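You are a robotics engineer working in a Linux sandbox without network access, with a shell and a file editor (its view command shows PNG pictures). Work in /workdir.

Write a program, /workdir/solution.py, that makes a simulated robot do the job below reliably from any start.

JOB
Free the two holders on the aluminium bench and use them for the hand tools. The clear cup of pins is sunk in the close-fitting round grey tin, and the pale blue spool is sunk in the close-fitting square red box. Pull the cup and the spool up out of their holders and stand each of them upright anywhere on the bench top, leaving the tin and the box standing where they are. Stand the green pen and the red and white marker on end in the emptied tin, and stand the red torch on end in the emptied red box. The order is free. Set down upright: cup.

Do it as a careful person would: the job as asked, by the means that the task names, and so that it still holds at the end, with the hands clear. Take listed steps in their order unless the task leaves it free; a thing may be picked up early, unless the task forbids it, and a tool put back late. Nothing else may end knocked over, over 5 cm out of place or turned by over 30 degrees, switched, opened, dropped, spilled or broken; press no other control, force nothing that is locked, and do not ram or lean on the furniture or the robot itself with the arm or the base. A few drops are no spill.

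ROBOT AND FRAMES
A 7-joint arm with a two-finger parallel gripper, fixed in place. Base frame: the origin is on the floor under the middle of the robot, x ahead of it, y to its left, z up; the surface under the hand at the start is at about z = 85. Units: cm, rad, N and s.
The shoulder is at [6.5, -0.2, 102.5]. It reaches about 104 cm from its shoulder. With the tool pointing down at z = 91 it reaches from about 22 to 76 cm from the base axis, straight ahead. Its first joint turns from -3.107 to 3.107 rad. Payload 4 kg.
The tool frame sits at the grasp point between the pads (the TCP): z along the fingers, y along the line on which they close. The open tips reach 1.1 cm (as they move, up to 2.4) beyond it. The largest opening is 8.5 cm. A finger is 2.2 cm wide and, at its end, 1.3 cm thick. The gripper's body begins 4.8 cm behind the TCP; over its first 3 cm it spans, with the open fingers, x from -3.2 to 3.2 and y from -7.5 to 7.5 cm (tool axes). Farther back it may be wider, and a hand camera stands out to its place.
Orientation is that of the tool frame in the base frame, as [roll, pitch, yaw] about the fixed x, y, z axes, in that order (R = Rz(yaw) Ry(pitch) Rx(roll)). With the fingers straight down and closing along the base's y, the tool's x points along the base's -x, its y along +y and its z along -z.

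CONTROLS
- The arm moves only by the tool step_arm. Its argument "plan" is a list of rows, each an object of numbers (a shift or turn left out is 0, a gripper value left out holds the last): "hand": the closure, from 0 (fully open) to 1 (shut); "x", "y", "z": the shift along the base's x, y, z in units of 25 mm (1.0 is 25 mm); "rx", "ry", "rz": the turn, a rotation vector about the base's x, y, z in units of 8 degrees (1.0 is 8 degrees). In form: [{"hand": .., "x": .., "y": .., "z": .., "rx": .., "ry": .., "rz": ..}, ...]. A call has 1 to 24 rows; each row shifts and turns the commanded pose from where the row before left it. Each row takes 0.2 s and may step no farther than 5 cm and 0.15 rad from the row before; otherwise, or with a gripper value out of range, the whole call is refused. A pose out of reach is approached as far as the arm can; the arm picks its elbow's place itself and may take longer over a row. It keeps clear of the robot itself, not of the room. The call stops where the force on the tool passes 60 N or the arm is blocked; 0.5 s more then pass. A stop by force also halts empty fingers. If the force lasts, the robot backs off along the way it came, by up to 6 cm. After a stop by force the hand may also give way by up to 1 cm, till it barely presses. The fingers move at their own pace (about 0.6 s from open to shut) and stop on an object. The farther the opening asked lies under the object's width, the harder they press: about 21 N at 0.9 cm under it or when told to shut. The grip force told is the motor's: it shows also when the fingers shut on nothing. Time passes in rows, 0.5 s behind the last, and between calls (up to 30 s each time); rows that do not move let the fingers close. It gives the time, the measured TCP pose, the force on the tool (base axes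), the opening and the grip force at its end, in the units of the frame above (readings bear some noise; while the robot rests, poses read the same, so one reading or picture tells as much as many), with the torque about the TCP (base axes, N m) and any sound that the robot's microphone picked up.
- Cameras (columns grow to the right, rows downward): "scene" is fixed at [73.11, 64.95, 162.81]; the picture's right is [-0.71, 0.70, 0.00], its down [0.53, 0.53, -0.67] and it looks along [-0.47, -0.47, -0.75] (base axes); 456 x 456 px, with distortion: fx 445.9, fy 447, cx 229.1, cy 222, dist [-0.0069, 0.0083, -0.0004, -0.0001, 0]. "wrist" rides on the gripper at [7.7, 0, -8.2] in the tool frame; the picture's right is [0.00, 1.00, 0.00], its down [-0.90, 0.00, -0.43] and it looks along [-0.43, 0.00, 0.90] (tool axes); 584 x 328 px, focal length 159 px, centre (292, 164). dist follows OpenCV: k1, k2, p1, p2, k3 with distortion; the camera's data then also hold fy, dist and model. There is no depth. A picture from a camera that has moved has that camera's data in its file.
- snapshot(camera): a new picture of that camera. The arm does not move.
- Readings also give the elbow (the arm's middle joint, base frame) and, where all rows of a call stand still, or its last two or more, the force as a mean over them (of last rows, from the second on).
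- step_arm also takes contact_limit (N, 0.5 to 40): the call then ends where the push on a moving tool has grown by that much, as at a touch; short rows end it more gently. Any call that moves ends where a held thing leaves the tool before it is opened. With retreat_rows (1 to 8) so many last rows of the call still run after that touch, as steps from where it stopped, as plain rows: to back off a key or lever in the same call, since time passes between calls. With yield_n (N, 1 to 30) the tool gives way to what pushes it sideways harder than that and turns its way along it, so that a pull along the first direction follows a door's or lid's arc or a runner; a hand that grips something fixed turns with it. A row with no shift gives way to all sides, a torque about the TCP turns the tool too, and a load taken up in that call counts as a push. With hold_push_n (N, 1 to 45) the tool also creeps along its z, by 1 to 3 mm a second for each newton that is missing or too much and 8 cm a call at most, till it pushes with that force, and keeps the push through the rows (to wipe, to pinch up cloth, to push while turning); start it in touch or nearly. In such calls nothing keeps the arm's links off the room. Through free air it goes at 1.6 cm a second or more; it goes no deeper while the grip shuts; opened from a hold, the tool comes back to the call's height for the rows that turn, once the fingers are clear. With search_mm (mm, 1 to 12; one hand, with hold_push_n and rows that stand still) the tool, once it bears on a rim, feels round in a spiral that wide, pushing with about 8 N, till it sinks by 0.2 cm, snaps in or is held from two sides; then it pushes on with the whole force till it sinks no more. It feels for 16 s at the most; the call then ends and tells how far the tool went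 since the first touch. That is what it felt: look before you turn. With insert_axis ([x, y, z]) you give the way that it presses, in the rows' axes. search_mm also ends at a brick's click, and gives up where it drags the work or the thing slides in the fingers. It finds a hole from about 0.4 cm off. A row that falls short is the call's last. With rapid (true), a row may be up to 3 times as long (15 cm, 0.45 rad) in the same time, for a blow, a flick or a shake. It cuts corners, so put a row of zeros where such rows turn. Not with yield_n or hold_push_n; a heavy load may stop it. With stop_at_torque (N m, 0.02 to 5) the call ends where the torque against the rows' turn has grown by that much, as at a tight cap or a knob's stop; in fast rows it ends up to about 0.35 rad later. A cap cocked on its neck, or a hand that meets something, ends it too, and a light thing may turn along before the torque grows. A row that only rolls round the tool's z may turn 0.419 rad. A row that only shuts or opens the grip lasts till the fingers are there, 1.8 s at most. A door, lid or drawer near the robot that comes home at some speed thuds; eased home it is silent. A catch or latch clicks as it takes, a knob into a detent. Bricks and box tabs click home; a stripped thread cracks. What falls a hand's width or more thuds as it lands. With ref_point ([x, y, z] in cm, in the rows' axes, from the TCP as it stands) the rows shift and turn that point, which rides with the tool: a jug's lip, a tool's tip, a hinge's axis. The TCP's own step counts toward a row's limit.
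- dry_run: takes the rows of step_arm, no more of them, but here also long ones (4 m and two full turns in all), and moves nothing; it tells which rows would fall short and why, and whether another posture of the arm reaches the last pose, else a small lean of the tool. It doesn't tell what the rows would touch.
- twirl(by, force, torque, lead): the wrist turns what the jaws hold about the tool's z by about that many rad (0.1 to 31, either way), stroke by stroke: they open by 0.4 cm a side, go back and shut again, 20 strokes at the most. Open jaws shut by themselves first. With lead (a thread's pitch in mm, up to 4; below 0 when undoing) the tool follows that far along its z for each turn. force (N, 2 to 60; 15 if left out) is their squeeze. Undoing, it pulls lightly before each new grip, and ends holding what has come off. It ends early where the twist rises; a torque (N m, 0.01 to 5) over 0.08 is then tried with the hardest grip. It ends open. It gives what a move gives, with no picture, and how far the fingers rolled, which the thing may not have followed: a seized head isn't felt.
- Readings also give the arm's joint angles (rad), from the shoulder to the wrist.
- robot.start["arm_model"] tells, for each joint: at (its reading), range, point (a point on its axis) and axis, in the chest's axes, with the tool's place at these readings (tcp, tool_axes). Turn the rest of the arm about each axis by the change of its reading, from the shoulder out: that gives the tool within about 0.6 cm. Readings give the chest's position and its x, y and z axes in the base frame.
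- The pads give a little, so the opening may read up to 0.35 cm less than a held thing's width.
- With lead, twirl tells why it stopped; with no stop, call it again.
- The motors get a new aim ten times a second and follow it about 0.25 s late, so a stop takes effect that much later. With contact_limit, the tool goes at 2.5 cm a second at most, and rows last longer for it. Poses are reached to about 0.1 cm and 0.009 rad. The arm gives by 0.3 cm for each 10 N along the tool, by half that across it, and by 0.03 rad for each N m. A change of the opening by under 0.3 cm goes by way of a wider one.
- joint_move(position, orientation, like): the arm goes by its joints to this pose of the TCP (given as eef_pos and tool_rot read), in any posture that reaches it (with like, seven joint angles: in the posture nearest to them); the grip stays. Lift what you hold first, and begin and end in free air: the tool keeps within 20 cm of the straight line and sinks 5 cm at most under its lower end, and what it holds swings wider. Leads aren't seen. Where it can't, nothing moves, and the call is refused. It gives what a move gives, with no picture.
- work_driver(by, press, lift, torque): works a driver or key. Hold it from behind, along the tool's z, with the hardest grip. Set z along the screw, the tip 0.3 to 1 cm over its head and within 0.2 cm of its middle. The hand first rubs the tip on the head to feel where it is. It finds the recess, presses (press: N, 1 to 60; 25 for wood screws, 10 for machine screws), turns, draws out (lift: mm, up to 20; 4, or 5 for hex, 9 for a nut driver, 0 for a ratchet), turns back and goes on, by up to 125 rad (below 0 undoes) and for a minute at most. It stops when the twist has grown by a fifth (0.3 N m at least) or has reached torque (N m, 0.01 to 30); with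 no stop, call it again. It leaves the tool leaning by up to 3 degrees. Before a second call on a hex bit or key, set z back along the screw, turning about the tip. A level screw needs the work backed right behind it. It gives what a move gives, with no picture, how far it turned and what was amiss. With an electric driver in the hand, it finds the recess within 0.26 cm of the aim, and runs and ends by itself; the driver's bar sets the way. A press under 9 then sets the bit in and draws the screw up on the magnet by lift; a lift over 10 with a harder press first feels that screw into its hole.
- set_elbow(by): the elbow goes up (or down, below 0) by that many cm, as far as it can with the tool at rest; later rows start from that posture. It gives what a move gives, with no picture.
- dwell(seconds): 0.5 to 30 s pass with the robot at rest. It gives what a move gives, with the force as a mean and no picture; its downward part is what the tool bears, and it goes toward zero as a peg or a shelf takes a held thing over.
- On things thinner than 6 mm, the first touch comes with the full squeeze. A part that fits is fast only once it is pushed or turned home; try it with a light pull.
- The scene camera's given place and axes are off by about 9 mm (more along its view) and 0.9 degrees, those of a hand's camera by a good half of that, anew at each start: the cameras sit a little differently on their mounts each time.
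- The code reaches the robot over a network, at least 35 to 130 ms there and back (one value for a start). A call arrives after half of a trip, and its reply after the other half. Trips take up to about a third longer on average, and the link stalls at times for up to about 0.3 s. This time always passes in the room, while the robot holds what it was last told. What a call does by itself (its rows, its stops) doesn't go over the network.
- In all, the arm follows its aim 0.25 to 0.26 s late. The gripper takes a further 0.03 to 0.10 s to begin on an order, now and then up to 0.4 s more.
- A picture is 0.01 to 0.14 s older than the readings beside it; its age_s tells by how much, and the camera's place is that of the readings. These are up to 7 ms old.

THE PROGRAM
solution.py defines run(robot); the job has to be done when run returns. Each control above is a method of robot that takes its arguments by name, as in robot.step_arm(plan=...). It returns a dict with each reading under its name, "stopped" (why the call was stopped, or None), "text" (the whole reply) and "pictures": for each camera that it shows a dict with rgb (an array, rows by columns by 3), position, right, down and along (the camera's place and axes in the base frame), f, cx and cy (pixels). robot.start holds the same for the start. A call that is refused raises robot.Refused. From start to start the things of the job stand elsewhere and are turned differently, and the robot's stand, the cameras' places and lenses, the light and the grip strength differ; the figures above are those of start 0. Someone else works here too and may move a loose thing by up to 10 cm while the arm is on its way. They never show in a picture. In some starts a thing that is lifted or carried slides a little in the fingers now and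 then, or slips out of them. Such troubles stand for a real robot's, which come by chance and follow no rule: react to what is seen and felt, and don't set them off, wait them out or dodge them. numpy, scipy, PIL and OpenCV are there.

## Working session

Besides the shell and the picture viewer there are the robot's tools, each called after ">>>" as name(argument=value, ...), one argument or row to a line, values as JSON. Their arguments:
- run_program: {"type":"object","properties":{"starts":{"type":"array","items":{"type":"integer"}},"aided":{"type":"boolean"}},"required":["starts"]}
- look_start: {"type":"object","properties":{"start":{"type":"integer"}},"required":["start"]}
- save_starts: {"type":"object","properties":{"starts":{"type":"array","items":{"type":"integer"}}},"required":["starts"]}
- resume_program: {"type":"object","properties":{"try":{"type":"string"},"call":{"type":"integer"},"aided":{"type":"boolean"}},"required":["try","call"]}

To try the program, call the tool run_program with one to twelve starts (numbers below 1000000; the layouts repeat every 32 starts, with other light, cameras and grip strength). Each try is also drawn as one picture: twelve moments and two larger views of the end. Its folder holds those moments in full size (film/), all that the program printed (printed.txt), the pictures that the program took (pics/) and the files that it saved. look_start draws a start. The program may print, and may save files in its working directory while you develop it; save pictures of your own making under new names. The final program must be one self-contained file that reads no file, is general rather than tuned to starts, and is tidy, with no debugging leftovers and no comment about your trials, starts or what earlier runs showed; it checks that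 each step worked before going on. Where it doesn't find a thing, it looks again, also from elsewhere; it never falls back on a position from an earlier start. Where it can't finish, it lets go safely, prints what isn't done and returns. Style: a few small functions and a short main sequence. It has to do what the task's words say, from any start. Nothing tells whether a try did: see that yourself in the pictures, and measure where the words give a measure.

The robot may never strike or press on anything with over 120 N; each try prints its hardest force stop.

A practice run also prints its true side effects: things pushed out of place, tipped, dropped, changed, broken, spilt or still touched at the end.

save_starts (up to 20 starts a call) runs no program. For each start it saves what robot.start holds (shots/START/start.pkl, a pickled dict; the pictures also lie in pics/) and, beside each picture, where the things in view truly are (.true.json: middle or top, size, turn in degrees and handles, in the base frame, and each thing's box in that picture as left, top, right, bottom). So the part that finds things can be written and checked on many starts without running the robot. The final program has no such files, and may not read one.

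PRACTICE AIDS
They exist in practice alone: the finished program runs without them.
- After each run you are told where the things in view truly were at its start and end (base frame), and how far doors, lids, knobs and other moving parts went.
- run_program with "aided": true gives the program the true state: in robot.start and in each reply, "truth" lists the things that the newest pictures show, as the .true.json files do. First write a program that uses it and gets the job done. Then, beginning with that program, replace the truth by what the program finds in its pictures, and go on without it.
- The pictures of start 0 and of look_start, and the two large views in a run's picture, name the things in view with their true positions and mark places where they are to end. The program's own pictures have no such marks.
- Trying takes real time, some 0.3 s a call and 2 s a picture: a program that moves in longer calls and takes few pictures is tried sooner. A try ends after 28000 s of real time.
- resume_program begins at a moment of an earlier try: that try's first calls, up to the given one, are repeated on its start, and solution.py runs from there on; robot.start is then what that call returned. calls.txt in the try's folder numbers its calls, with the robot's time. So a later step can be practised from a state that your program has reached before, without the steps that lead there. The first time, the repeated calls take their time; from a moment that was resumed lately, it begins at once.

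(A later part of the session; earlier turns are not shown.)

```bash
cd /workdir && sed -n 720,1060p solution.py
```

```text
                raise Setback("the fingers met something")
            return pose, choice
        hand.line(raised(p, R, 12))
        expected = hand.bench.poses[thing.name]
    raise Setback(f"the {thing.name} could not be reached")


def close_on(hand, load):
    hand.grip(0)
    if abs(hand.width - load.width) > 0.55:
        hand.grip(hand.width + 2.5)
        raise Setback("the fingers did not close on it")
    hand.load = load
    hand.bench.slipped.discard(load.name)


def lower(hand, p, R, slack):
    """Lower what is held by touch; tells whether it came to bear between 3 cm above p and `slack` below it."""
    if hand.p[2] > p[2] + 3.5 and hand.line(p + 3 * UP, R, step=0.4, touch=3):
        return False
    return hand.line(p - slack * UP, R, step=0.2, touch=3)


def set_down(hand):
    """Put what is held on a bare spot of the bench, and rise clear of it."""
    load = hand.load
    for _ in range(4):
        p, R = load.ps[load.costs.argmin()], load.Rs[load.costs.argmin()]
        load.costs[norm(load.ps - p) < 6] += 100
        with suppress(OutOfReach):
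            if norm(hand.p - p) > 4:
                hand.swing(p + 8 * UP, R)
            if lower(hand, p, R, 2.5):
                break
            hand.line(p + 8 * UP)
    else:
        hand.line(level(hand.p, BENCH), step=0.2, touch=3)
    hand.grip(load.width + 2.5)
    hand.line(hand.p - 5 * hand.R[:, 2], step=1.5)
    hand.line(raised(hand.p, hand.R, 6))


def filling_load(hand, filling, source, place):
    """The cup or spool between the fingers, with the spots round its place that it can be carried straight to."""
    bench, radius, p, R = hand.bench, filling.width / 2, hand.p - (FLOOR - BENCH) * UP, hand.R
    spots = np.vstack([place + distance * heading(AROUND) for distance in (12.5, 14.5, 17, 20, 23)])
    turns = about_up(azimuth(spots) - azimuth(place))
    ps, Rs = spots + turns @ (p - place), turns @ R
    ways = np.linspace(place + 8 * unit(spots - place), spots, 8, axis=1)
    costs = bench.crowding(ways, radius, source.name) + bench.hindrance(spots, radius) + 0.1 * norm(spots - place)
    costs += hand.cost(ps, Rs, hand_balls(OPEN), bench.obstacles(), 8)
    return Load(filling.name, filling.width, np.array([[*((place + radius * UP - p) @ R), radius]]), ps, Rs, costs)


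def take_out(hand, filling):
    """Lift the cup or the spool from its holder, or from where it landed, carry it low and stand it on the bench."""
    bench, holder = hand.bench, filling.holder
    source = filling.alone if holder in bench.emptied else filling.full
    rise = holder.top - FLOOR + SLIDE
    yaws, tilts = (a.ravel() for a in np.meshgrid(AROUND, np.radians([0, 10, 20, 30, 40, 50])))
    Rs = pointing(yaws, tilts)
    Rs, tilts = np.concatenate([Rs, Rs * [-1, -1, 1]]), np.tile(tilts, 2)

    def grasps(pose):
        return np.tile(level(pose, FLOOR + filling.grip), (len(Rs), 1)), Rs

    def costs(pose):
        return hand.cost(*grasps(pose), hand_balls(OPEN), bench.obstacles(source.name), rise + 0.5) + 8 * tilts

    pose, _ = reach_for(hand, source, grasps, costs, OPEN)
    load = filling_load(hand, filling, source, level(pose, BENCH))
    close_on(hand, load)
    bench.forget(filling.name)
    start, goal, goal_R = hand.p, load.ps[load.costs.argmin()], load.Rs[load.costs.argmin()]
    pull = start + np.r_[np.linspace(0.8, rise, 10), rise][:, None] * UP
    clear = pull[-1] + 10.5 * unit((goal - start) * [1, 1, 0])
    try:
        hand.follow([*pull, clear, clear, goal + SLIDE * UP], [hand.R] * 13 + [goal_R], step=3)
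    finally:
        if norm((hand.p - start)[:2]) > 4:
            bench.emptied.add(holder)
            bench.note(holder.name, holder.cloud(bench.poses[holder.name]))
    set_down(hand)
    views = [hand.look()]
    if bench.locate(holder, views, bench.poses[holder.name], 3, steady=0.8) is None:
        raise Setback(f"the {holder.name} was not seen in its place")
    if not bench.shows(filling, views):
        raise Setback("it was not seen upright on the bench")


def pinched_load(hand, spool, pose):
    """The toppled spool held by a flange, with ways of standing it on its other one."""
    bench, middle = hand.bench, level(pose, BENCH + spool.radius)
    inward = (middle - hand.p) @ hand.R
    spots = np.vstack([middle + distance * heading(AROUND[::2]) for distance in (6, 12, 18, 26)])
    spots, ahead = np.repeat(spots, len(AROUND), 0), np.tile(heading(AROUND), (len(spots), 1))
    Rs = frame(np.broadcast_to(-np.sign(inward[1]) * UP, ahead.shape), ahead)
    ps = level(spots, BENCH + spool.length / 2) - Rs @ inward
    costs = bench.crowding(spots[:, None], spool.radius, spool.name) + bench.hindrance(spots, spool.radius)
    for back in 0, 5:
        costs += hand.cost(ps - back * ahead, Rs, hand_balls(spool.width + 2.5), bench.obstacles(spool.name), 8)
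    return Load(spool.name, spool.width, np.array([[*inward, 5.8]]), ps, Rs, costs + 0.1 * norm(spots - middle))


def stand_back_up(hand, filling):
    """Pinch the toppled spool's top flange from above, turn the spool on end and stand it on the bench.

    Both ends look alike; the one farther from the holder is taken for the top.
    """
    spool, opening = filling.toppled, 3.5
    grips, tilts, sides = (a.ravel() for a in np.meshgrid(spool.grips, np.radians([-30, -15, 0, 15, 30]), [1, -1]))

    def grasps(pose):
        foot, axis = spool.lying(pose)
        Rs = pointing(pose[2] + sides * np.pi / 2, tilts)
        return foot + grips[:, None] * axis - (spool.bands[0][3] + 0.1 + finger_reach(0)) * Rs[:, :, 2], Rs

    def costs(pose):
        outward = (pose - hand.bench.poses[filling.holder.name])[:2] @ heading(pose[2])[:2]
        cost = hand.cost(*grasps(pose), hand_balls(opening), hand.bench.obstacles(spool.name), 10)
        return cost + 8 * abs(tilts) + 30 * (outward * (grips - spool.length / 2) < 0)

    pose, _ = reach_for(hand, spool, grasps, costs, opening)
    close_on(hand, pinched_load(hand, spool, pose))
    hand.bench.forget(spool.name)
    hand.line(raised(hand.p, hand.R, 10), step=1)
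    set_down(hand)
    hand.grip(OPEN)
    if not hand.bench.shows(filling, [hand.look()]):
        raise Setback("it was not seen upright on the bench")


def in_hand(tool, p, R, pose):
    """The foot and axis of a lying tool in the hand's frame, once the fingers have centred it."""
    foot, axis = tool.lying(pose)
    return (foot - p) @ R * [1, 0, 1], unit(axis @ R * [1, 0, 1])


def tool_balls(tool, foot, axis):
    return np.c_[foot + np.linspace(0, tool.length, 8)[:, None] * axis, np.full(8, tool.radius)]


def tool_load(hand, tool, pose, wanted):
    """The tool between the fingers, with ways of laying it down that make the wanted grasp an easy one."""
    place, balls = level(pose, BENCH), tool_balls(tool, *in_hand(tool, hand.p, hand.R, pose))
    spots = np.vstack([place] + [place + distance * heading(AROUND[::2]) for distance in (5, 10, 16)])
    spots, angles = np.repeat(spots, 8, 0), np.tile(AROUND[::3] - np.pi, len(spots))
    turns = about_up(angles)
    (ps, Rs), retaken = ((spots + turns @ (p - place), turns @ R) for p, R in ((hand.p, hand.R), wanted))
    body = ps[:, None] + balls[:, :3] @ Rs.transpose(0, 2, 1)
    costs = hand.bench.crowding(body, tool.radius, tool.name) + 0.1 * norm(spots - place) + 0.5 * abs(angles)
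    for poses in (ps, Rs), retaken:
        costs += hand.cost(*poses, hand_balls(tool.width + 2.5), hand.bench.obstacles(tool.name), 8)
    return Load(tool.name, tool.width, balls, ps, Rs, costs)


def standing_poses(hand, berth, foot, axis):
    """Hand poses, from all sides, that stand the held tool in its holder, and their costs."""
    ahead = heading(AROUND)
    upright = np.cos(berth.lean) * UP + np.sin(berth.lean) * ahead
    Rs = frame(upright, unit(ahead - np.tan(berth.lean) * UP)) @ frame(axis, unit(UP - axis[2] * axis)).T
    ps = level(hand.bench.poses[berth.holder.name], FLOOR) + (berth.entries[0] + berth.press) * ahead - Rs @ foot
    balls, obstacles = hand_balls(berth.tool.width + 2), hand.bench.obstacles(berth.name)
    cost = hand.cost(ps, Rs, np.vstack([balls, tool_balls(berth.tool, foot, axis)[::2]]), obstacles, 10)
    return ps, Rs, cost + 0.5 * hand.cost(ps - 7 * Rs[:, :, 2], Rs, balls, obstacles, 9)


def changed_rows(hand, tool, before):
    """In how many of the picture's rows the held tool has lost or gained its colour since the view before.

    Rows that show its side at a grazing angle are left out, as they glare.
    """
    view, spine = hand.look(), hand.p + hand.load.balls[:, :3] @ hand.R.T
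    (rows, columns), rays = view.pixels(spine), spine - view.position
    old, new = (v.maps[tool.bands[0][0]][:, int(columns.mean()) - 4:][:, :9].max(1) for v in (before, view))
    index, radius, order = np.arange(len(old)), view.focal[1] * tool.radius / norm(rays), rows.argsort()
    sine = np.interp(index, rows[order], norm(np.cross(unit(rays), unit(spine[1] - spine[0])))[order], np.nan, np.nan)
    lost = (old > 0.8) & (new < 0.1) & ~(sine < 0.4) & (index > min(rows - radius)) & (index < max(rows + radius))
    return np.sum(lost | (old < 0.1) & (new > 0.8) & (sine >= 0.4))


def lay_anew(hand, tool, reason):
    hand.relaid[tool.name] += 1
    raise Setback(f"{reason}, so it is laid down and taken anew")


def pick_up(hand, berth):
    """Take a lying tool near its top end; returns its foot and axis in the hand's frame, and a view of it there.

    A tool whose top end is out of reach or too close to something is taken anywhere, to be laid down better.
    """
    tool, opening = berth.tool, berth.tool.width + 2.5
    grips, tilts, sides = (a.ravel() for a in np.meshgrid(tool.grips, np.radians([-30, -15, 0, 10, 20, 30]), [1, -1]))
    proper = (grips > berth.holder.top - FLOOR + 3) & (tilts >= 0)

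    def grasps(pose):
        foot, axis = tool.lying(pose)
        Rs = pointing(pose[2] + np.pi * (sides > 0), sides * tilts)
        points = foot + grips[:, None] * axis
        above = BENCH + 0.12 + finger_reach(tool.width) * np.cos(tilts) + 1.1 * abs(np.sin(tilts)) - points[:, 2]
        return points - Rs[:, :, 2] * (above.clip(0.3) / np.cos(tilts))[:, None], Rs

    def later(pose):
        """For each proper grasp, how much more awkward than the best one it makes standing the tool."""
        holds = [in_hand(tool, p, R, pose) for p, R in zip(*(options[proper] for options in grasps(pose)))]
        cost = [standing_poses(hand, berth, *hold)[2].min() for hold in holds] + abs(grips[proper] - tool.grips[0])
        return cost - cost.min()

    def costs(pose):
        cost = np.full(len(grips), min(10.0 * (1 + hand.relaid[tool.name]), 35))
        cost[proper] = later(pose)
        return cost + hand.cost(*grasps(pose), hand_balls(opening), hand.bench.obstacles(tool.name), 5)

    pose, choice = reach_for(hand, tool, grasps, costs, opening)
    foot, axis = in_hand(tool, hand.p, hand.R, pose)
    wanted = choice if proper[choice] else np.flatnonzero(proper)[(later(pose) + 10 * tilts[proper]).argmin()]
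    close_on(hand, tool_load(hand, tool, pose, [options[wanted] for options in grasps(pose)]))
    hand.bench.forget(tool.name)
    view = hand.look()
    hand.line(hand.p + 5 * UP, step=1)
    if not proper[choice]:
        lay_anew(hand, tool, "its top end is hard to get at")
    return foot, axis, view


def find_standing(hand, berth, views):
    """Look for the tool on end in its holder; notes how it stands and returns the fit."""
    tool, floor = berth.tool, level(hand.bench.poses[berth.holder.name], FLOOR)
    depth, room = berth.holder.top - FLOOR, 3.9 - tool.radius

    def stance(x):
        """x: the offsets from the holder's middle at the rim and at the foot."""
        foot = floor + level(x[..., 2:], 0)
        return foot, unit(floor + level(x, depth) - foot)

    def score(x, slack):
        outside = (norm(x.reshape(-1, 2, 2)) - room).clip(0).sum(1)
        return best_two([tool.match(view, *stance(x), slack, berth.shows) for view in views]) - outside

    guesses = np.random.default_rng(0).uniform(-room, room, (6000, 4))
    x, fit = best_fit(score, guesses, np.full(4, 0.4))
    if fit > SEEN:
        hand.bench.note(tool.name, tube(*stance(x), tool.length, tool.radius))
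    return fit


def insert(hand, berth, p, R, ahead, before):
    """Lower the held tool past its holder's rim and onto the bottom; tells whether it got there."""
    over = (berth.holder.top - FLOOR + SLIDE) * UP
    entries = [p + (entry - berth.entries[0] - berth.press) * ahead for entry in berth.entries]
    hand.swing(entries[0] + over, R)
    if changed_rows(hand, berth.tool, before) > 7 and hand.relaid[berth.name] < 2:
        lay_anew(hand, berth.tool, "it seems to have shifted in the fingers")
    for entry in entries:
        hand.line(entry + over, R)
        if not hand.line(entry + 2.5 * UP, R, step=0.4, touch=3):
            hand.line(entry + berth.press * ahead + 2.5 * UP, R, step=0.3)
            return lower(hand, entry + berth.press * ahead, R, 1.2)
        if hand.p[2] < p[2] + 3.5:
            return True
        hand.line(entry + over, R)
    return False


def stand_tool(hand, berth):
    """Pick a tool up, turn it on end, lower it into its holder and let go."""
    tool = berth.tool
    foot, axis, view = pick_up(hand, berth)
    ps, Rs, cost = standing_poses(hand, berth, foot, axis)
    best, R = cost.argmin(), Rs[cost.argmin()]
    if not insert(hand, berth, ps[best], R, heading(AROUND[best]), view):
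        raise Setback(f"it did not reach the bottom of the {berth.holder.name}")
    hand.grip(tool.width + 2)
    hand.line(hand.p - 7 * R[:, 2], step=1.5)
    hand.line(raised(hand.p, R, 9))
    hand.grip(OPEN)
    if find_standing(hand, berth, [hand.look()]) <= SEEN:
        raise Setback(f"it was not seen standing in the {berth.holder.name}")


def back_off(hand):
    """After a setback: let things come to rest, rise clear, and put down what is still held."""
    with suppress(Setback):
        hand.take(hand.robot.dwell(seconds=2))
    with suppress(Setback):
        hand.line(raised(hand.p, hand.R, np.clip(107 - hand.p[2], 0, 10)))
    with suppress(Setback):
        if hand.load:
            set_down(hand)


def take_stock(hand, variant):
    """Survey the bench and note where things are; returns the jobs still to do."""
    bench = hand.bench
    views = hand.survey(*((118, 0.0), (112, -0.2), (115, 0.2))[variant % 3])
    bench.map_top(views)
    for berth in BERTHS:
        bench.forget(berth.name)
    for filling in FILLINGS[::-1]:
        bench.locate(filling.holder if filling.holder in bench.emptied else filling.full, views, steady=1.2)
    left = [filling for filling in FILLINGS if not bench.shows(filling, views)]
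    for berth in BERTHS:
        standing = find_standing(hand, berth, views) if berth.holder in bench.emptied else 0
        lying = bench.locate(berth.tool, views, least=max(standing, SEEN))
        if lying is not None or standing <= SEEN:
            left.append(berth)
    return left


def step_for(bench, job):
    """The step that a job calls for as things stand, if any."""
    if job in BERTHS:
        return stand_tool if job.holder in bench.emptied else None
    if job.name in bench.toppled:
        return stand_back_up
    return take_out if job.name in bench.poses or job.holder not in bench.emptied else None


def next_job(bench, left, tries):
    """The first job that can be done now; one that keeps failing goes last and is given up in the end."""
    ready = [job for job in left if step_for(bench, job) and tries[job.name] < 8]
    return min(ready, key=lambda job: tries[job.name] // 4, default=None)


def run(robot):
    hand, tries = Hand(robot), Counter()
    left = take_stock(hand, 0)
    while job := next_job(hand.bench, left, tries):
        tries[job.name] += 1
        try:
            step_for(hand.bench, job)(hand, job)
            left.remove(job)
            if left:
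                continue
        except (Setback, robot.Refused) as setback:
            print(f"{job.name}: {setback}")
            back_off(hand)
        left = take_stock(hand, sum(tries.values()))
    print(f"Not put in place: {', '.join(job.name for job in left)}." if left else "Done.")
```

>>> run_program(
  starts=[103,104,105,106,107,108,109,110,111,112,113,114],
)

```text
start 103: the program ran to its end; ended at 485 s after 213 calls; force stops 0; side effects: none; picture: runs/029_start103/film.png
truly, at the start (base frame, cm): pin cup middle [42.4, 35.4, 89.7], turned -45.0 degrees; aluminium bench top top [50.5, 40.5, 85.0], turned -45.0 degrees; sleeving spool middle [58.0, 29.7, 90.1], turned -45.0 degrees; marker pen middle [47.8, 55.5, 85.9], turned -177.0 degrees; scrap tin middle [42.4, 35.4, 88.5], turned -45.0 degrees; pen middle [29.3, 44.4, 85.5], turned -97.0 degrees; torch middle [31.0, 14.9, 87.2], turned 13.0 degrees; reject box middle [58.0, 29.7, 87.9], turned -45.0 degrees
truly, at the end (base frame, cm): pin cup middle [53.8, 15.6, 89.3], turned -72.0 degrees; aluminium bench top top [50.5, 40.5, 85.0], turned -45.0 degrees; sleeving spool middle [63.9, 7.5, 89.7], turned -67.0 degrees; marker pen middle [42.8, 34.5, 92.1], turned 73.0 degrees; scrap tin middle [41.9, 36.1, 88.5], turned -47.0 degrees; pen middle [40.2, 38.5, 92.4], turned 110.0 degrees; torch middle [57.8, 30.0, 93.6], turned -21.0 degrees; reject box middle [58.0, 29.7, 87.9], turned -45.0 degrees; hopper lid middle [20.3, 71.7, 99.0], turned to -0.0 degrees (shut 0.0, open 112.0); backlight button middle [8.9, 70.2, 88.4], slid to -0.0 (shut 0.0, open 0.4); shake button middle [6.6, 72.6, 88.4], slid to -0.0 (shut 0.0, open 0.4); feed button middle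 [4.3, 74.9, 88.4], slid to -0.0 (shut 0.0, open 0.4)
truly, parts that move: shake button slides from 0 (shut) to 4 (open) mm: -0 at the start, -0 to -0 on the way, -0 at the end; feed button slides from 0 (shut) to 4 (open) mm: -0 at the start, -0 to -0 on the way, -0 at the end; hopper lid turns from 0 (shut) to 112 (open) degrees: -0 at the start, -0 to -0 on the way, -0 at the end; backlight button slides from 0 (shut) to 4 (open) mm: -0 at the start, -0 to -0 on the way, -0 at the end
cup: the tin was not seen in its place
marker: it slipped out of the fingers
Done.

start 104: the program ran to its end; ended at 293 s after 144 calls; force stops 0; side effects: none; picture: runs/029_start104/film.png
truly, at the start (base frame, cm): pin cup middle [52.4, 38.3, 89.7], turned -45.0 degrees; aluminium bench top top [47.0, 44.0, 85.0], turned -45.0 degrees; sleeving spool middle [67.9, 32.6, 90.1], turned -45.0 degrees; marker pen middle [25.7, 37.0, 85.9], turned -138.0 degrees; scrap tin middle [52.4, 38.3, 88.5], turned -45.0 degrees; pen middle [16.5, 52.7, 85.5], turned -135.0 degrees; torch middle [61.9, 16.4, 87.2], turned 20.0 degrees; reject box middle [67.9, 32.6, 87.9], turned -45.0 degrees
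truly, at the end (base frame, cm): pin cup middle [55.8, 26.1, 89.3], turned -57.0 degrees; aluminium bench top top [47.0, 44.0, 85.0], turned -45.0 degrees; sleeving spool middle [49.7, 46.9, 89.7], turned -23.0 degrees; marker pen middle [52.7, 37.1, 92.1], turned 111.0 degrees; scrap tin middle [52.2, 38.5, 88.5], turned -45.0 degrees; pen middle [51.4, 41.5, 92.4], turned 100.0 degrees; torch middle [67.7, 32.2, 93.6], turned 100.0 degrees; reject box middle [67.9, 32.6, 87.9], turned -45.0 degrees; hopper lid middle [16.8, 75.2, 99.0], turned to -0.0 degrees (shut 0.0, open 112.0); backlight button middle [5.4, 73.8, 88.4], slid to -0.0 (shut 0.0, open 0.4); shake button middle [3.1, 76.1, 88.4], slid to -0.0 (shut 0.0, open 0.4); feed button middle [0.8, 78.4, 88.4], slid to -0.0 (shut 0.0, open 0.4)
truly, parts that move: hopper lid turns from 0 (shut) to 112 (open) degrees: -0 at the start, -0 to -0 on the way, -0 at the end; backlight button slides from 0 (shut) to 4 (open) mm: -0 at the start, -0 to -0 on the way, -0 at the end; shake button slides from 0 (shut) to 4 (open) mm: -0 at the start, -0 to -0 on the way, -0 at the end; feed button slides from 0 (shut) to 4 (open) mm: -0 at the start, -0 to -0 on the way, -0 at the end
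Done.

start 105: the program ran to its end; ended at 494 s after 220 calls; force stops 0; side effects: none; picture: runs/029_start105/film.png
truly, at the start (base frame, cm): pin cup middle [42.4, 35.4, 89.7], turned -45.0 degrees; aluminium bench top top [47.0, 44.0, 85.0], turned -45.0 degrees; sleeving spool middle [58.0, 29.7, 90.1], turned -45.0 degrees; marker pen middle [44.9, 60.6, 85.9], turned 120.0 degrees; scrap tin middle [42.4, 35.4, 88.5], turned -45.0 degrees; pen middle [25.7, 30.5, 85.5], turned 82.0 degrees; torch middle [62.7, -5.1, 87.2], turned 8.0 degrees; reject box middle [58.0, 29.7, 87.9], turned -45.0 degrees; pressed parts dish middle [72.5, 8.9, 85.4], turned -45.0 degrees
truly, at the end (base frame, cm): pin cup middle [26.1, 51.9, 89.3], turned -20.0 degrees; aluminium bench top top [47.0, 44.0, 85.0], turned -45.0 degrees; sleeving spool middle [62.5, 13.3, 89.7], turned -62.0 degrees; marker pen middle [40.9, 35.5, 92.1], turned -22.0 degrees; scrap tin middle [42.6, 35.2, 88.5], turned -44.0 degrees; pen middle [45.1, 33.4, 92.4], turned -32.0 degrees; torch middle [57.8, 30.0, 93.6], turned -35.0 degrees; reject box middle [58.0, 29.7, 87.9], turned -45.0 degrees; pressed parts dish middle [72.5, 8.9, 85.4], turned -45.0 degrees
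truly, parts that move: hopper lid turns from 0 (shut) to 112 (open) degrees: -0 at the start, -0 to -0 on the way, -0 at the end; shake button slides from 0 (shut) to 4 (open) mm: -0 at the start, -0 to -0 on the way, -0 at the end
torch: it slipped out of the fingers
marker: its top end is hard to get at, so it is laid down and taken anew
Done.

start 106: the program ran to its end; ended at 353 s after 165 calls; force stops 0; side effects: none; picture: runs/029_start106/film.png
truly, at the start (base frame, cm): pin cup middle [38.2, 24.1, 89.7], turned -45.0 degrees; aluminium bench top top [47.0, 44.0, 85.0], turned -45.0 degrees; sleeving spool middle [53.7, 18.4, 90.1], turned -45.0 degrees; marker pen middle [32.9, 51.8, 85.9], turned -142.0 degrees; scrap tin middle [38.2, 24.1, 88.5], turned -45.0 degrees; pen middle [14.7, 34.1, 85.5], turned -56.0 degrees; torch middle [43.8, 5.0, 87.2], turned 90.0 degrees; reject box middle [53.7, 18.4, 87.9], turned -45.0 degrees
truly, at the end (base frame, cm): pin cup middle [42.6, 40.5, 89.3], turned -34.0 degrees; aluminium bench top top [47.0, 44.0, 85.0], turned -45.0 degrees; sleeving spool middle [63.8, 1.2, 89.7], turned -65.0 degrees; marker pen middle [38.4, 22.9, 92.1], turned 109.0 degrees; scrap tin middle [38.0, 24.5, 88.5], turned -45.0 degrees; pen middle [37.1, 27.4, 92.4], turned 105.0 degrees; torch middle [54.0, 18.0, 93.6], turned 98.0 degrees; reject box middle [53.7, 18.4, 87.9], turned -45.0 degrees; hopper lid middle [16.8, 75.2, 99.0], turned to -0.0 degrees (shut 0.0, open 112.0); backlight button middle [5.4, 73.8, 88.4], slid to -0.0 (shut 0.0, open 0.4); shake button middle [3.1, 76.1, 88.4], slid to -0.0 (shut 0.0, open 0.4); feed button middle [0.8, 78.4, 88.4], slid to -0.0 (shut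 0.0, open 0.4)
truly, parts that move: hopper lid turns from 0 (shut) to 112 (open) degrees: -0 at the start, -0 to -0 on the way, -0 at the end; backlight button slides from 0 (shut) to 4 (open) mm: -0 at the start, -0 to -0 on the way, -0 at the end; shake button slides from 0 (shut) to 4 (open) mm: -0 at the start, -0 to -0 on the way, -0 at the end; feed button slides from 0 (shut) to 4 (open) mm: -0 at the start, -0 to -0 on the way, -0 at the end
spool: the box was not seen in its place
Done.

start 107: the program ran to its end; ended at 434 s after 204 calls; force stops 0; side effects: none; picture: runs/029_start107/film.png
truly, at the start (base frame, cm): pin cup middle [40.2, 30.5, 89.7], turned -45.0 degrees; aluminium bench top top [43.5, 40.5, 85.0], turned -45.0 degrees; sleeving spool middle [55.8, 24.8, 90.1], turned -45.0 degrees; marker pen middle [36.7, 56.9, 85.9], turned 1.0 degrees; scrap tin middle [40.2, 30.5, 88.5], turned -45.0 degrees; pen middle [24.6, 18.0, 85.5], turned 40.0 degrees; torch middle [43.4, -0.7, 87.2], turned -141.0 degrees; reject box middle [55.8, 24.8, 87.9], turned -45.0 degrees
truly, at the end (base frame, cm): pin cup middle [27.7, 30.5, 89.3], turned -32.0 degrees; aluminium bench top top [43.5, 40.5, 85.0], turned -45.0 degrees; sleeving spool middle [59.0, 12.7, 89.7], turned -57.0 degrees; marker pen middle [40.2, 29.4, 92.1], turned 110.0 degrees; scrap tin middle [39.8, 31.1, 88.5], turned -44.0 degrees; pen middle [38.2, 33.6, 92.4], turned 121.0 degrees; torch middle [55.5, 24.9, 93.6], turned -51.0 degrees; reject box middle [55.8, 24.8, 87.9], turned -45.0 degrees; hopper lid middle [13.3, 71.7, 99.0], turned to -0.0 degrees (shut 0.0, open 112.0); shake button middle [-0.5, 72.5, 88.4], slid to -0.0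 (shut 0.0, open 0.4)
truly, parts that move: shake button slides from 0 (shut) to 4 (open) mm: -0 at the start, -0 to -0 on the way, -0 at the end; hopper lid turns from 0 (shut) to 112 (open) degrees: -0 at the start, -0 to -0 on the way, -0 at the end; backlight button slides from 0 (shut) to 4 (open) mm: -0 at the start, -0 to -0 on the way, -0 at the end; feed button slides from 0 (shut) to 4 (open) mm: -0 at the start, -0 to -0 on the way, -0 at the end
marker: its top end is hard to get at, so it is laid down and taken anew
Done.

start 108: the program ran to its end; ended at 318 s after 158 calls; force stops 0; side effects: none; picture: runs/029_start108/film.png
truly, at the start (base frame, cm): pin cup middle [59.0, 25.9, 89.7], turned -45.0 degrees; aluminium bench top top [54.1, 44.0, 85.0], turned -45.0 degrees; sleeving spool middle [74.5, 20.2, 90.1], turned -45.0 degrees; marker pen middle [32.3, 42.9, 85.9], turned 61.0 degrees; scrap tin middle [59.0, 25.9, 88.5], turned -45.0 degrees; pen middle [42.1, 20.9, 85.5], turned -67.0 degrees; torch middle [71.9, -4.0, 87.2], turned 141.0 degrees; reject box middle [74.5, 20.2, 87.9], turned -45.0 degrees
truly, at the end (base frame, cm): pin cup middle [52.8, 15.0, 89.3], turned -56.0 degrees; aluminium bench top top [54.1, 44.0, 85.0], turned -45.0 degrees; sleeving spool middle [74.5, 34.8, 89.7], turned -34.0 degrees; marker pen middle [59.1, 24.8, 92.1], turned -14.0 degrees; scrap tin middle [58.9, 26.5, 88.5], turned -44.0 degrees; pen middle [58.3, 29.4, 92.4], turned 106.0 degrees; torch middle [74.9, 20.5, 93.6], turned 63.0 degrees; reject box middle [74.5, 20.2, 87.9], turned -45.0 degrees; hopper lid middle [23.9, 75.2, 99.0], turned to -0.0 degrees (shut 0.0, open 112.0); backlight button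 middle [12.5, 73.8, 88.4], slid to -0.0 (shut 0.0, open 0.4); shake button middle [10.2, 76.1, 88.4], slid to -0.0 (shut 0.0, open 0.4); feed button middle [7.9, 78.4, 88.4], slid to -0.0 (shut 0.0, open 0.4)
truly, parts that move: hopper lid turns from 0 (shut) to 112 (open) degrees: -0 at the start, -0 to -0 on the way, -0 at the end; backlight button slides from 0 (shut) to 4 (open) mm: -0 at the start, -0 to -0 on the way, -0 at the end; shake button slides from 0 (shut) to 4 (open) mm: -0 at the start, -0 to -0 on the way, -0 at the end; feed button slides from 0 (shut) to 4 (open) mm: -0 at the start, -0 to -0 on the way, -0 at the end
Done.

start 109: the program ran to its end; ended at 387 s after 184 calls; force stops 0; side effects: none; picture: runs/029_start109/film.png
truly, at the start (base frame, cm): pin cup middle [51.6, 26.2, 89.7], turned -45.0 degrees; aluminium bench top top [47.0, 44.0, 85.0], turned -45.0 degrees; sleeving spool middle [67.2, 20.5, 90.1], turned -45.0 degrees; marker pen middle [37.9, 59.6, 85.9], turned 75.0 degrees; scrap tin middle [51.6, 26.2, 88.5], turned -45.0 degrees; pen middle [30.5, 19.7, 85.5], turned -39.0 degrees; torch middle [61.7, -11.7, 87.2], turned 150.0 degrees; reject box middle [67.2, 20.5, 87.9], turned -45.0 degrees; pressed parts dish middle [72.5, 8.9, 85.4], turned -45.0 degrees
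truly, at the end (base frame, cm): pin cup middle [56.8, 7.0, 89.3], turned -67.0 degrees; aluminium bench top top [47.0, 44.0, 85.0], turned -45.0 degrees; sleeving spool middle [55.2, 17.6, 89.7], turned -45.0 degrees; marker pen middle [52.1, 25.3, 92.1], turned 110.0 degrees; scrap tin middle [51.4, 26.8, 88.5], turned -47.0 degrees; pen middle [50.9, 29.7, 92.4], turned 106.0 degrees; torch middle [67.0, 20.3, 93.6], turned 99.0 degrees; reject box middle [67.2, 20.6, 87.9], turned -45.0 degrees; hopper lid middle [16.8, 75.2, 99.0], turned to -0.0 degrees (shut 0.0, open 112.0)
truly, parts that move: hopper lid turns from 0 (shut) to 112 (open) degrees: -0 at the start, -0 to -0 on the way, -0 at the end; backlight button slides from 0 (shut) to 4 (open) mm: -0 at the start, -0 to -0 on the way, -0 at the end; shake button slides from 0 (shut) to 4 (open) mm: -0 at the start, -0 to -0 on the way, -0 at the end; feed button slides from 0 (shut) to 4 (open) mm: -0 at the start, -0 to -0 on the way, -0 at the end
marker: its top end is hard to get at, so it is laid down and taken anew
Done.

start 110: the program ran to its end; ended at 307 s after 153 calls; force stops 0; side effects: none; picture: runs/029_start110/film.png
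truly, at the start (base frame, cm): pin cup middle [39.3, 25.2, 89.7], turned -45.0 degrees; aluminium bench top top [43.5, 40.4, 85.0], turned -45.0 degrees; sleeving spool middle [54.9, 19.5, 90.1], turned -45.0 degrees; marker pen middle [26.7, 19.7, 85.9], turned 19.0 degrees; scrap tin middle [39.3, 25.2, 88.5], turned -45.0 degrees; pen middle [16.9, 34.4, 85.5], turned 10.0 degrees; torch middle [56.4, 0.5, 87.2], turned 126.0 degrees; reject box middle [54.9, 19.5, 87.9], turned -45.0 degrees
truly, at the end (base frame, cm): pin cup middle [59.3, 36.6, 89.3], turned -47.0 degrees; aluminium bench top top [43.5, 40.4, 85.0], turned -45.0 degrees; sleeving spool middle [67.5, 19.5, 89.7], turned -50.0 degrees; marker pen middle [39.7, 24.0, 92.1], turned 110.0 degrees; scrap tin middle [39.1, 25.5, 88.5], turned -45.0 degrees; pen middle [37.7, 28.1, 92.4], turned 114.0 degrees; torch middle [55.3, 19.2, 93.6], turned 99.0 degrees; reject box middle [54.9, 19.5, 87.9], turned -45.0 degrees; hopper lid middle [13.3, 71.7, 99.0], turned to -0.0 degrees (shut 0.0, open 112.0); backlight button middle [1.9, 70.2, 88.4], slid to -0.0 (shut 0.0, open 0.4); shake button middle [-0.4, 72.5, 88.4], slid to -0.0 (shut 0.0, open 0.4); feed button middle [-2.7, 74.9, 88.4], slid to -0.0 (shut 0.0, open 0.4)
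truly, parts that move: hopper lid turns from 0 (shut) to 112 (open) degrees: -0 at the start, -0 to -0 on the way, -0 at the end; shake button slides from 0 (shut) to 4 (open) mm: -0 at the start, -0 to -0 on the way, -0 at the end; backlight button slides from 0 (shut) to 4 (open) mm: -0 at the start, -0 to -0 on the way, -0 at the end; feed button slides from 0 (shut) to 4 (open) mm: -0 at the start, -0 to -0 on the way, -0 at the end
Done.

start 111: the program ran to its end; ended at 315 s after 156 calls; force stops 0; side effects: none; picture: runs/029_start111/film.png
truly, at the start (base frame, cm): pin cup middle [40.4, 30.4, 89.7], turned -45.0 degrees; aluminium bench top top [47.0, 36.9, 85.0], turned -45.0 degrees; sleeving spool middle [55.9, 24.7, 90.1], turned -45.0 degrees; marker pen middle [32.9, 50.6, 85.9], turned -74.0 degrees; scrap tin middle [40.4, 30.4, 88.5], turned -45.0 degrees; pen middle [4.9, 45.3, 85.5], turned -112.0 degrees; torch middle [53.8, 12.1, 87.2], turned 119.0 degrees; reject box middle [55.9, 24.7, 87.9], turned -45.0 degrees; hopper lid middle [16.8, 68.2, 99.0], turned to -0.0 degrees (shut 0.0, open 112.0)
truly, at the end (base frame, cm): pin cup middle [18.1, 36.1, 89.3], turned -15.0 degrees; aluminium bench top top [47.0, 36.9, 85.0], turned -45.0 degrees; sleeving spool middle [55.8, 41.9, 89.7], turned -30.0 degrees; marker pen middle [39.7, 31.2, 92.1], turned -41.0 degrees; scrap tin middle [41.0, 30.0, 88.5], turned -47.0 degrees; pen middle [43.5, 28.5, 92.4], turned -30.0 degrees; torch middle [55.9, 24.6, 93.6], turned 115.0 degrees; reject box middle [55.8, 24.8, 87.9], turned -45.0 degrees; pressed parts dish middle [72.5, 1.8, 85.4], turned -45.0 degrees; light curtain test rod middle [77.0,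 39.6, 89.6], turned -45.0 degrees
truly, parts that move: hopper lid turns from 0 (shut) to 112 (open) degrees: -0 at the start, -0 to -0 on the way, -0 at the end; feed button slides from 0 (shut) to 4 (open) mm: -0 at the start, -0 to -0 on the way, -0 at the end; backlight button slides from 0 (shut) to 4 (open) mm: -0 at the start, -0 to -0 on the way, -0 at the end; shake button slides from 0 (shut) to 4 (open) mm: -0 at the start, -0 to -0 on the way, -0 at the end
Done.

start 112: the program ran to its end; ended at 306 s after 150 calls; force stops 0; side effects: none; picture: runs/029_start112/film.png
truly, at the start (base frame, cm): pin cup middle [46.7, 24.0, 89.7], turned -45.0 degrees; aluminium bench top top [43.5, 40.5, 85.0], turned -45.0 degrees; sleeving spool middle [62.3, 18.3, 90.1], turned -45.0 degrees; marker pen middle [55.7, 38.5, 85.9], turned 69.0 degrees; scrap tin middle [46.7, 24.0, 88.5], turned -45.0 degrees; pen middle [31.0, 39.4, 85.5], turned -147.0 degrees; torch middle [59.5, -1.2, 87.2], turned -25.0 degrees; reject box middle [62.3, 18.3, 87.9], turned -45.0 degrees; pressed parts dish middle [68.9, 5.3, 85.4], turned -45.0 degrees
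truly, at the end (base frame, cm): pin cup middle [26.7, 24.1, 89.3], turned -26.0 degrees; aluminium bench top top [43.5, 40.5, 85.0], turned -45.0 degrees; sleeving spool middle [62.1, 30.8, 89.7], turned -34.0 degrees; marker pen middle [47.0, 22.7, 92.1], turned 108.0 degrees; scrap tin middle [46.6, 24.3, 88.5], turned -47.0 degrees; pen middle [45.8, 27.3, 92.4], turned 103.0 degrees; torch middle [62.3, 18.1, 93.6], turned 99.0 degrees; reject box middle [62.3, 18.3, 87.9], turned -45.0 degrees; hopper lid middle [13.3, 71.7, 99.0], turned to -0.0 degrees (shut 0.0, open 112.0); backlight button middle [1.9, 70.2, 88.4], slid to -0.0 (shut 0.0, open 0.4); shake button middle [-0.5, 72.5, 88.4], slid to -0.0 (shut 0.0, open 0.4); feed button middle [-2.8, 74.9, 88.4], slid to -0.0 (shut 0.0, open 0.4)
truly, parts that move: hopper lid turns from 0 (shut) to 112 (open) degrees: -0 at the start, -0 to -0 on the way, -0 at the end; shake button slides from 0 (shut) to 4 (open) mm: -0 at the start, -0 to -0 on the way, -0 at the end; backlight button slides from 0 (shut) to 4 (open) mm: -0 at the start, -0 to -0 on the way, -0 at the end; feed button slides from 0 (shut) to 4 (open) mm: -0 at the start, -0 to -0 on the way, -0 at the end
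Done.

start 113: the program ran to its end; ended at 296 s after 149 calls; force stops 0; side effects: none; picture: runs/029_start113/film.png
truly, at the start (base frame, cm): pin cup middle [41.7, 34.7, 89.7], turned -45.0 degrees; aluminium bench top top [39.9, 44.0, 85.0], turned -45.0 degrees; sleeving spool middle [57.3, 29.0, 90.1], turned -45.0 degrees; marker pen middle [9.9, 54.0, 85.9], turned -99.0 degrees; scrap tin middle [41.7, 34.7, 88.5], turned -45.0 degrees; pen middle [34.9, 48.5, 85.5], turned -43.0 degrees; torch middle [43.4, -5.5, 87.2], turned -39.0 degrees; reject box middle [57.3, 29.0, 87.9], turned -45.0 degrees; pressed parts dish middle [65.4, 8.9, 85.4], turned -45.0 degrees
truly, at the end (base frame, cm): pin cup middle [18.8, 34.6, 89.3], turned -19.0 degrees; aluminium bench top top [39.9, 44.0, 85.0], turned -45.0 degrees; sleeving spool middle [52.2, 9.6, 89.7], turned -63.0 degrees; marker pen middle [40.9, 35.3, 92.1], turned -24.0 degrees; scrap tin middle [42.4, 34.3, 88.5], turned -47.0 degrees; pen middle [45.0, 32.8, 92.4], turned -30.0 degrees; torch middle [57.1, 29.1, 93.6], turned -36.0 degrees; reject box middle [57.3, 29.0, 87.9], turned -45.0 degrees; pressed parts dish middle [65.4, 8.9, 85.4], turned -45.0 degrees
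truly, parts that move: hopper lid turns from 0 (shut) to 112 (open) degrees: -0 at the start, -0 to -0 on the way, -0 at the end; backlight button slides from 0 (shut) to 4 (open) mm: -0 at the start, -0 to -0 on the way, -0 at the end; shake button slides from 0 (shut) to 4 (open) mm: -0 at the start, -0 to -0 on the way, -0 at the end; feed button slides from 0 (shut) to 4 (open) mm: -0 at the start, -0 to -0 on the way, -0 at the end
Done.

start 114: the program ran to its end; ended at 396 s after 190 calls; force stops 0; side effects: none; picture: runs/029_start114/film.png
truly, at the start (base frame, cm): pin cup middle [49.5, 35.4, 89.7], turned -45.0 degrees; aluminium bench top top [47.0, 44.0, 85.0], turned -45.0 degrees; sleeving spool middle [65.0, 29.7, 90.1], turned -45.0 degrees; marker pen middle [32.4, 71.1, 85.9], turned 68.0 degrees; scrap tin middle [49.5, 35.4, 88.5], turned -45.0 degrees; pen middle [28.6, 33.4, 85.5], turned -79.0 degrees; torch middle [43.8, 14.2, 87.2], turned 130.0 degrees; reject box middle [65.0, 29.7, 87.9], turned -45.0 degrees
truly, at the end (base frame, cm): pin cup middle [49.7, 47.9, 89.3], turned -38.0 degrees; aluminium bench top top [47.0, 44.0, 85.0], turned -45.0 degrees; sleeving spool middle [65.1, 17.1, 89.7], turned -56.0 degrees; marker pen middle [48.6, 35.8, 92.1], turned -32.0 degrees; scrap tin middle [50.1, 35.0, 88.5], turned -44.0 degrees; pen middle [52.5, 33.3, 92.4], turned -26.0 degrees; torch middle [64.6, 29.5, 93.6], turned 25.0 degrees; reject box middle [65.0, 29.7, 87.9], turned -45.0 degrees; pressed parts dish middle [72.5, 8.9, 85.4], turned -45.0 degrees
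truly, parts that move: hopper lid turns from 0 (shut) to 112 (open) degrees: -0 at the start, -0 to -0 on the way, -0 at the end; backlight button slides from 0 (shut) to 4 (open) mm: -0 at the start, -0 to -0 on the way, -0 at the end; shake button slides from 0 (shut) to 4 (open) mm: -0 at the start, -0 to -0 on the way, -0 at the end; feed button slides from 0 (shut) to 4 (open) mm: -0 at the start, -0 to -0 on the way, -0 at the end
marker: its top end is hard to get at, so it is laid down and taken anew
Done.
```

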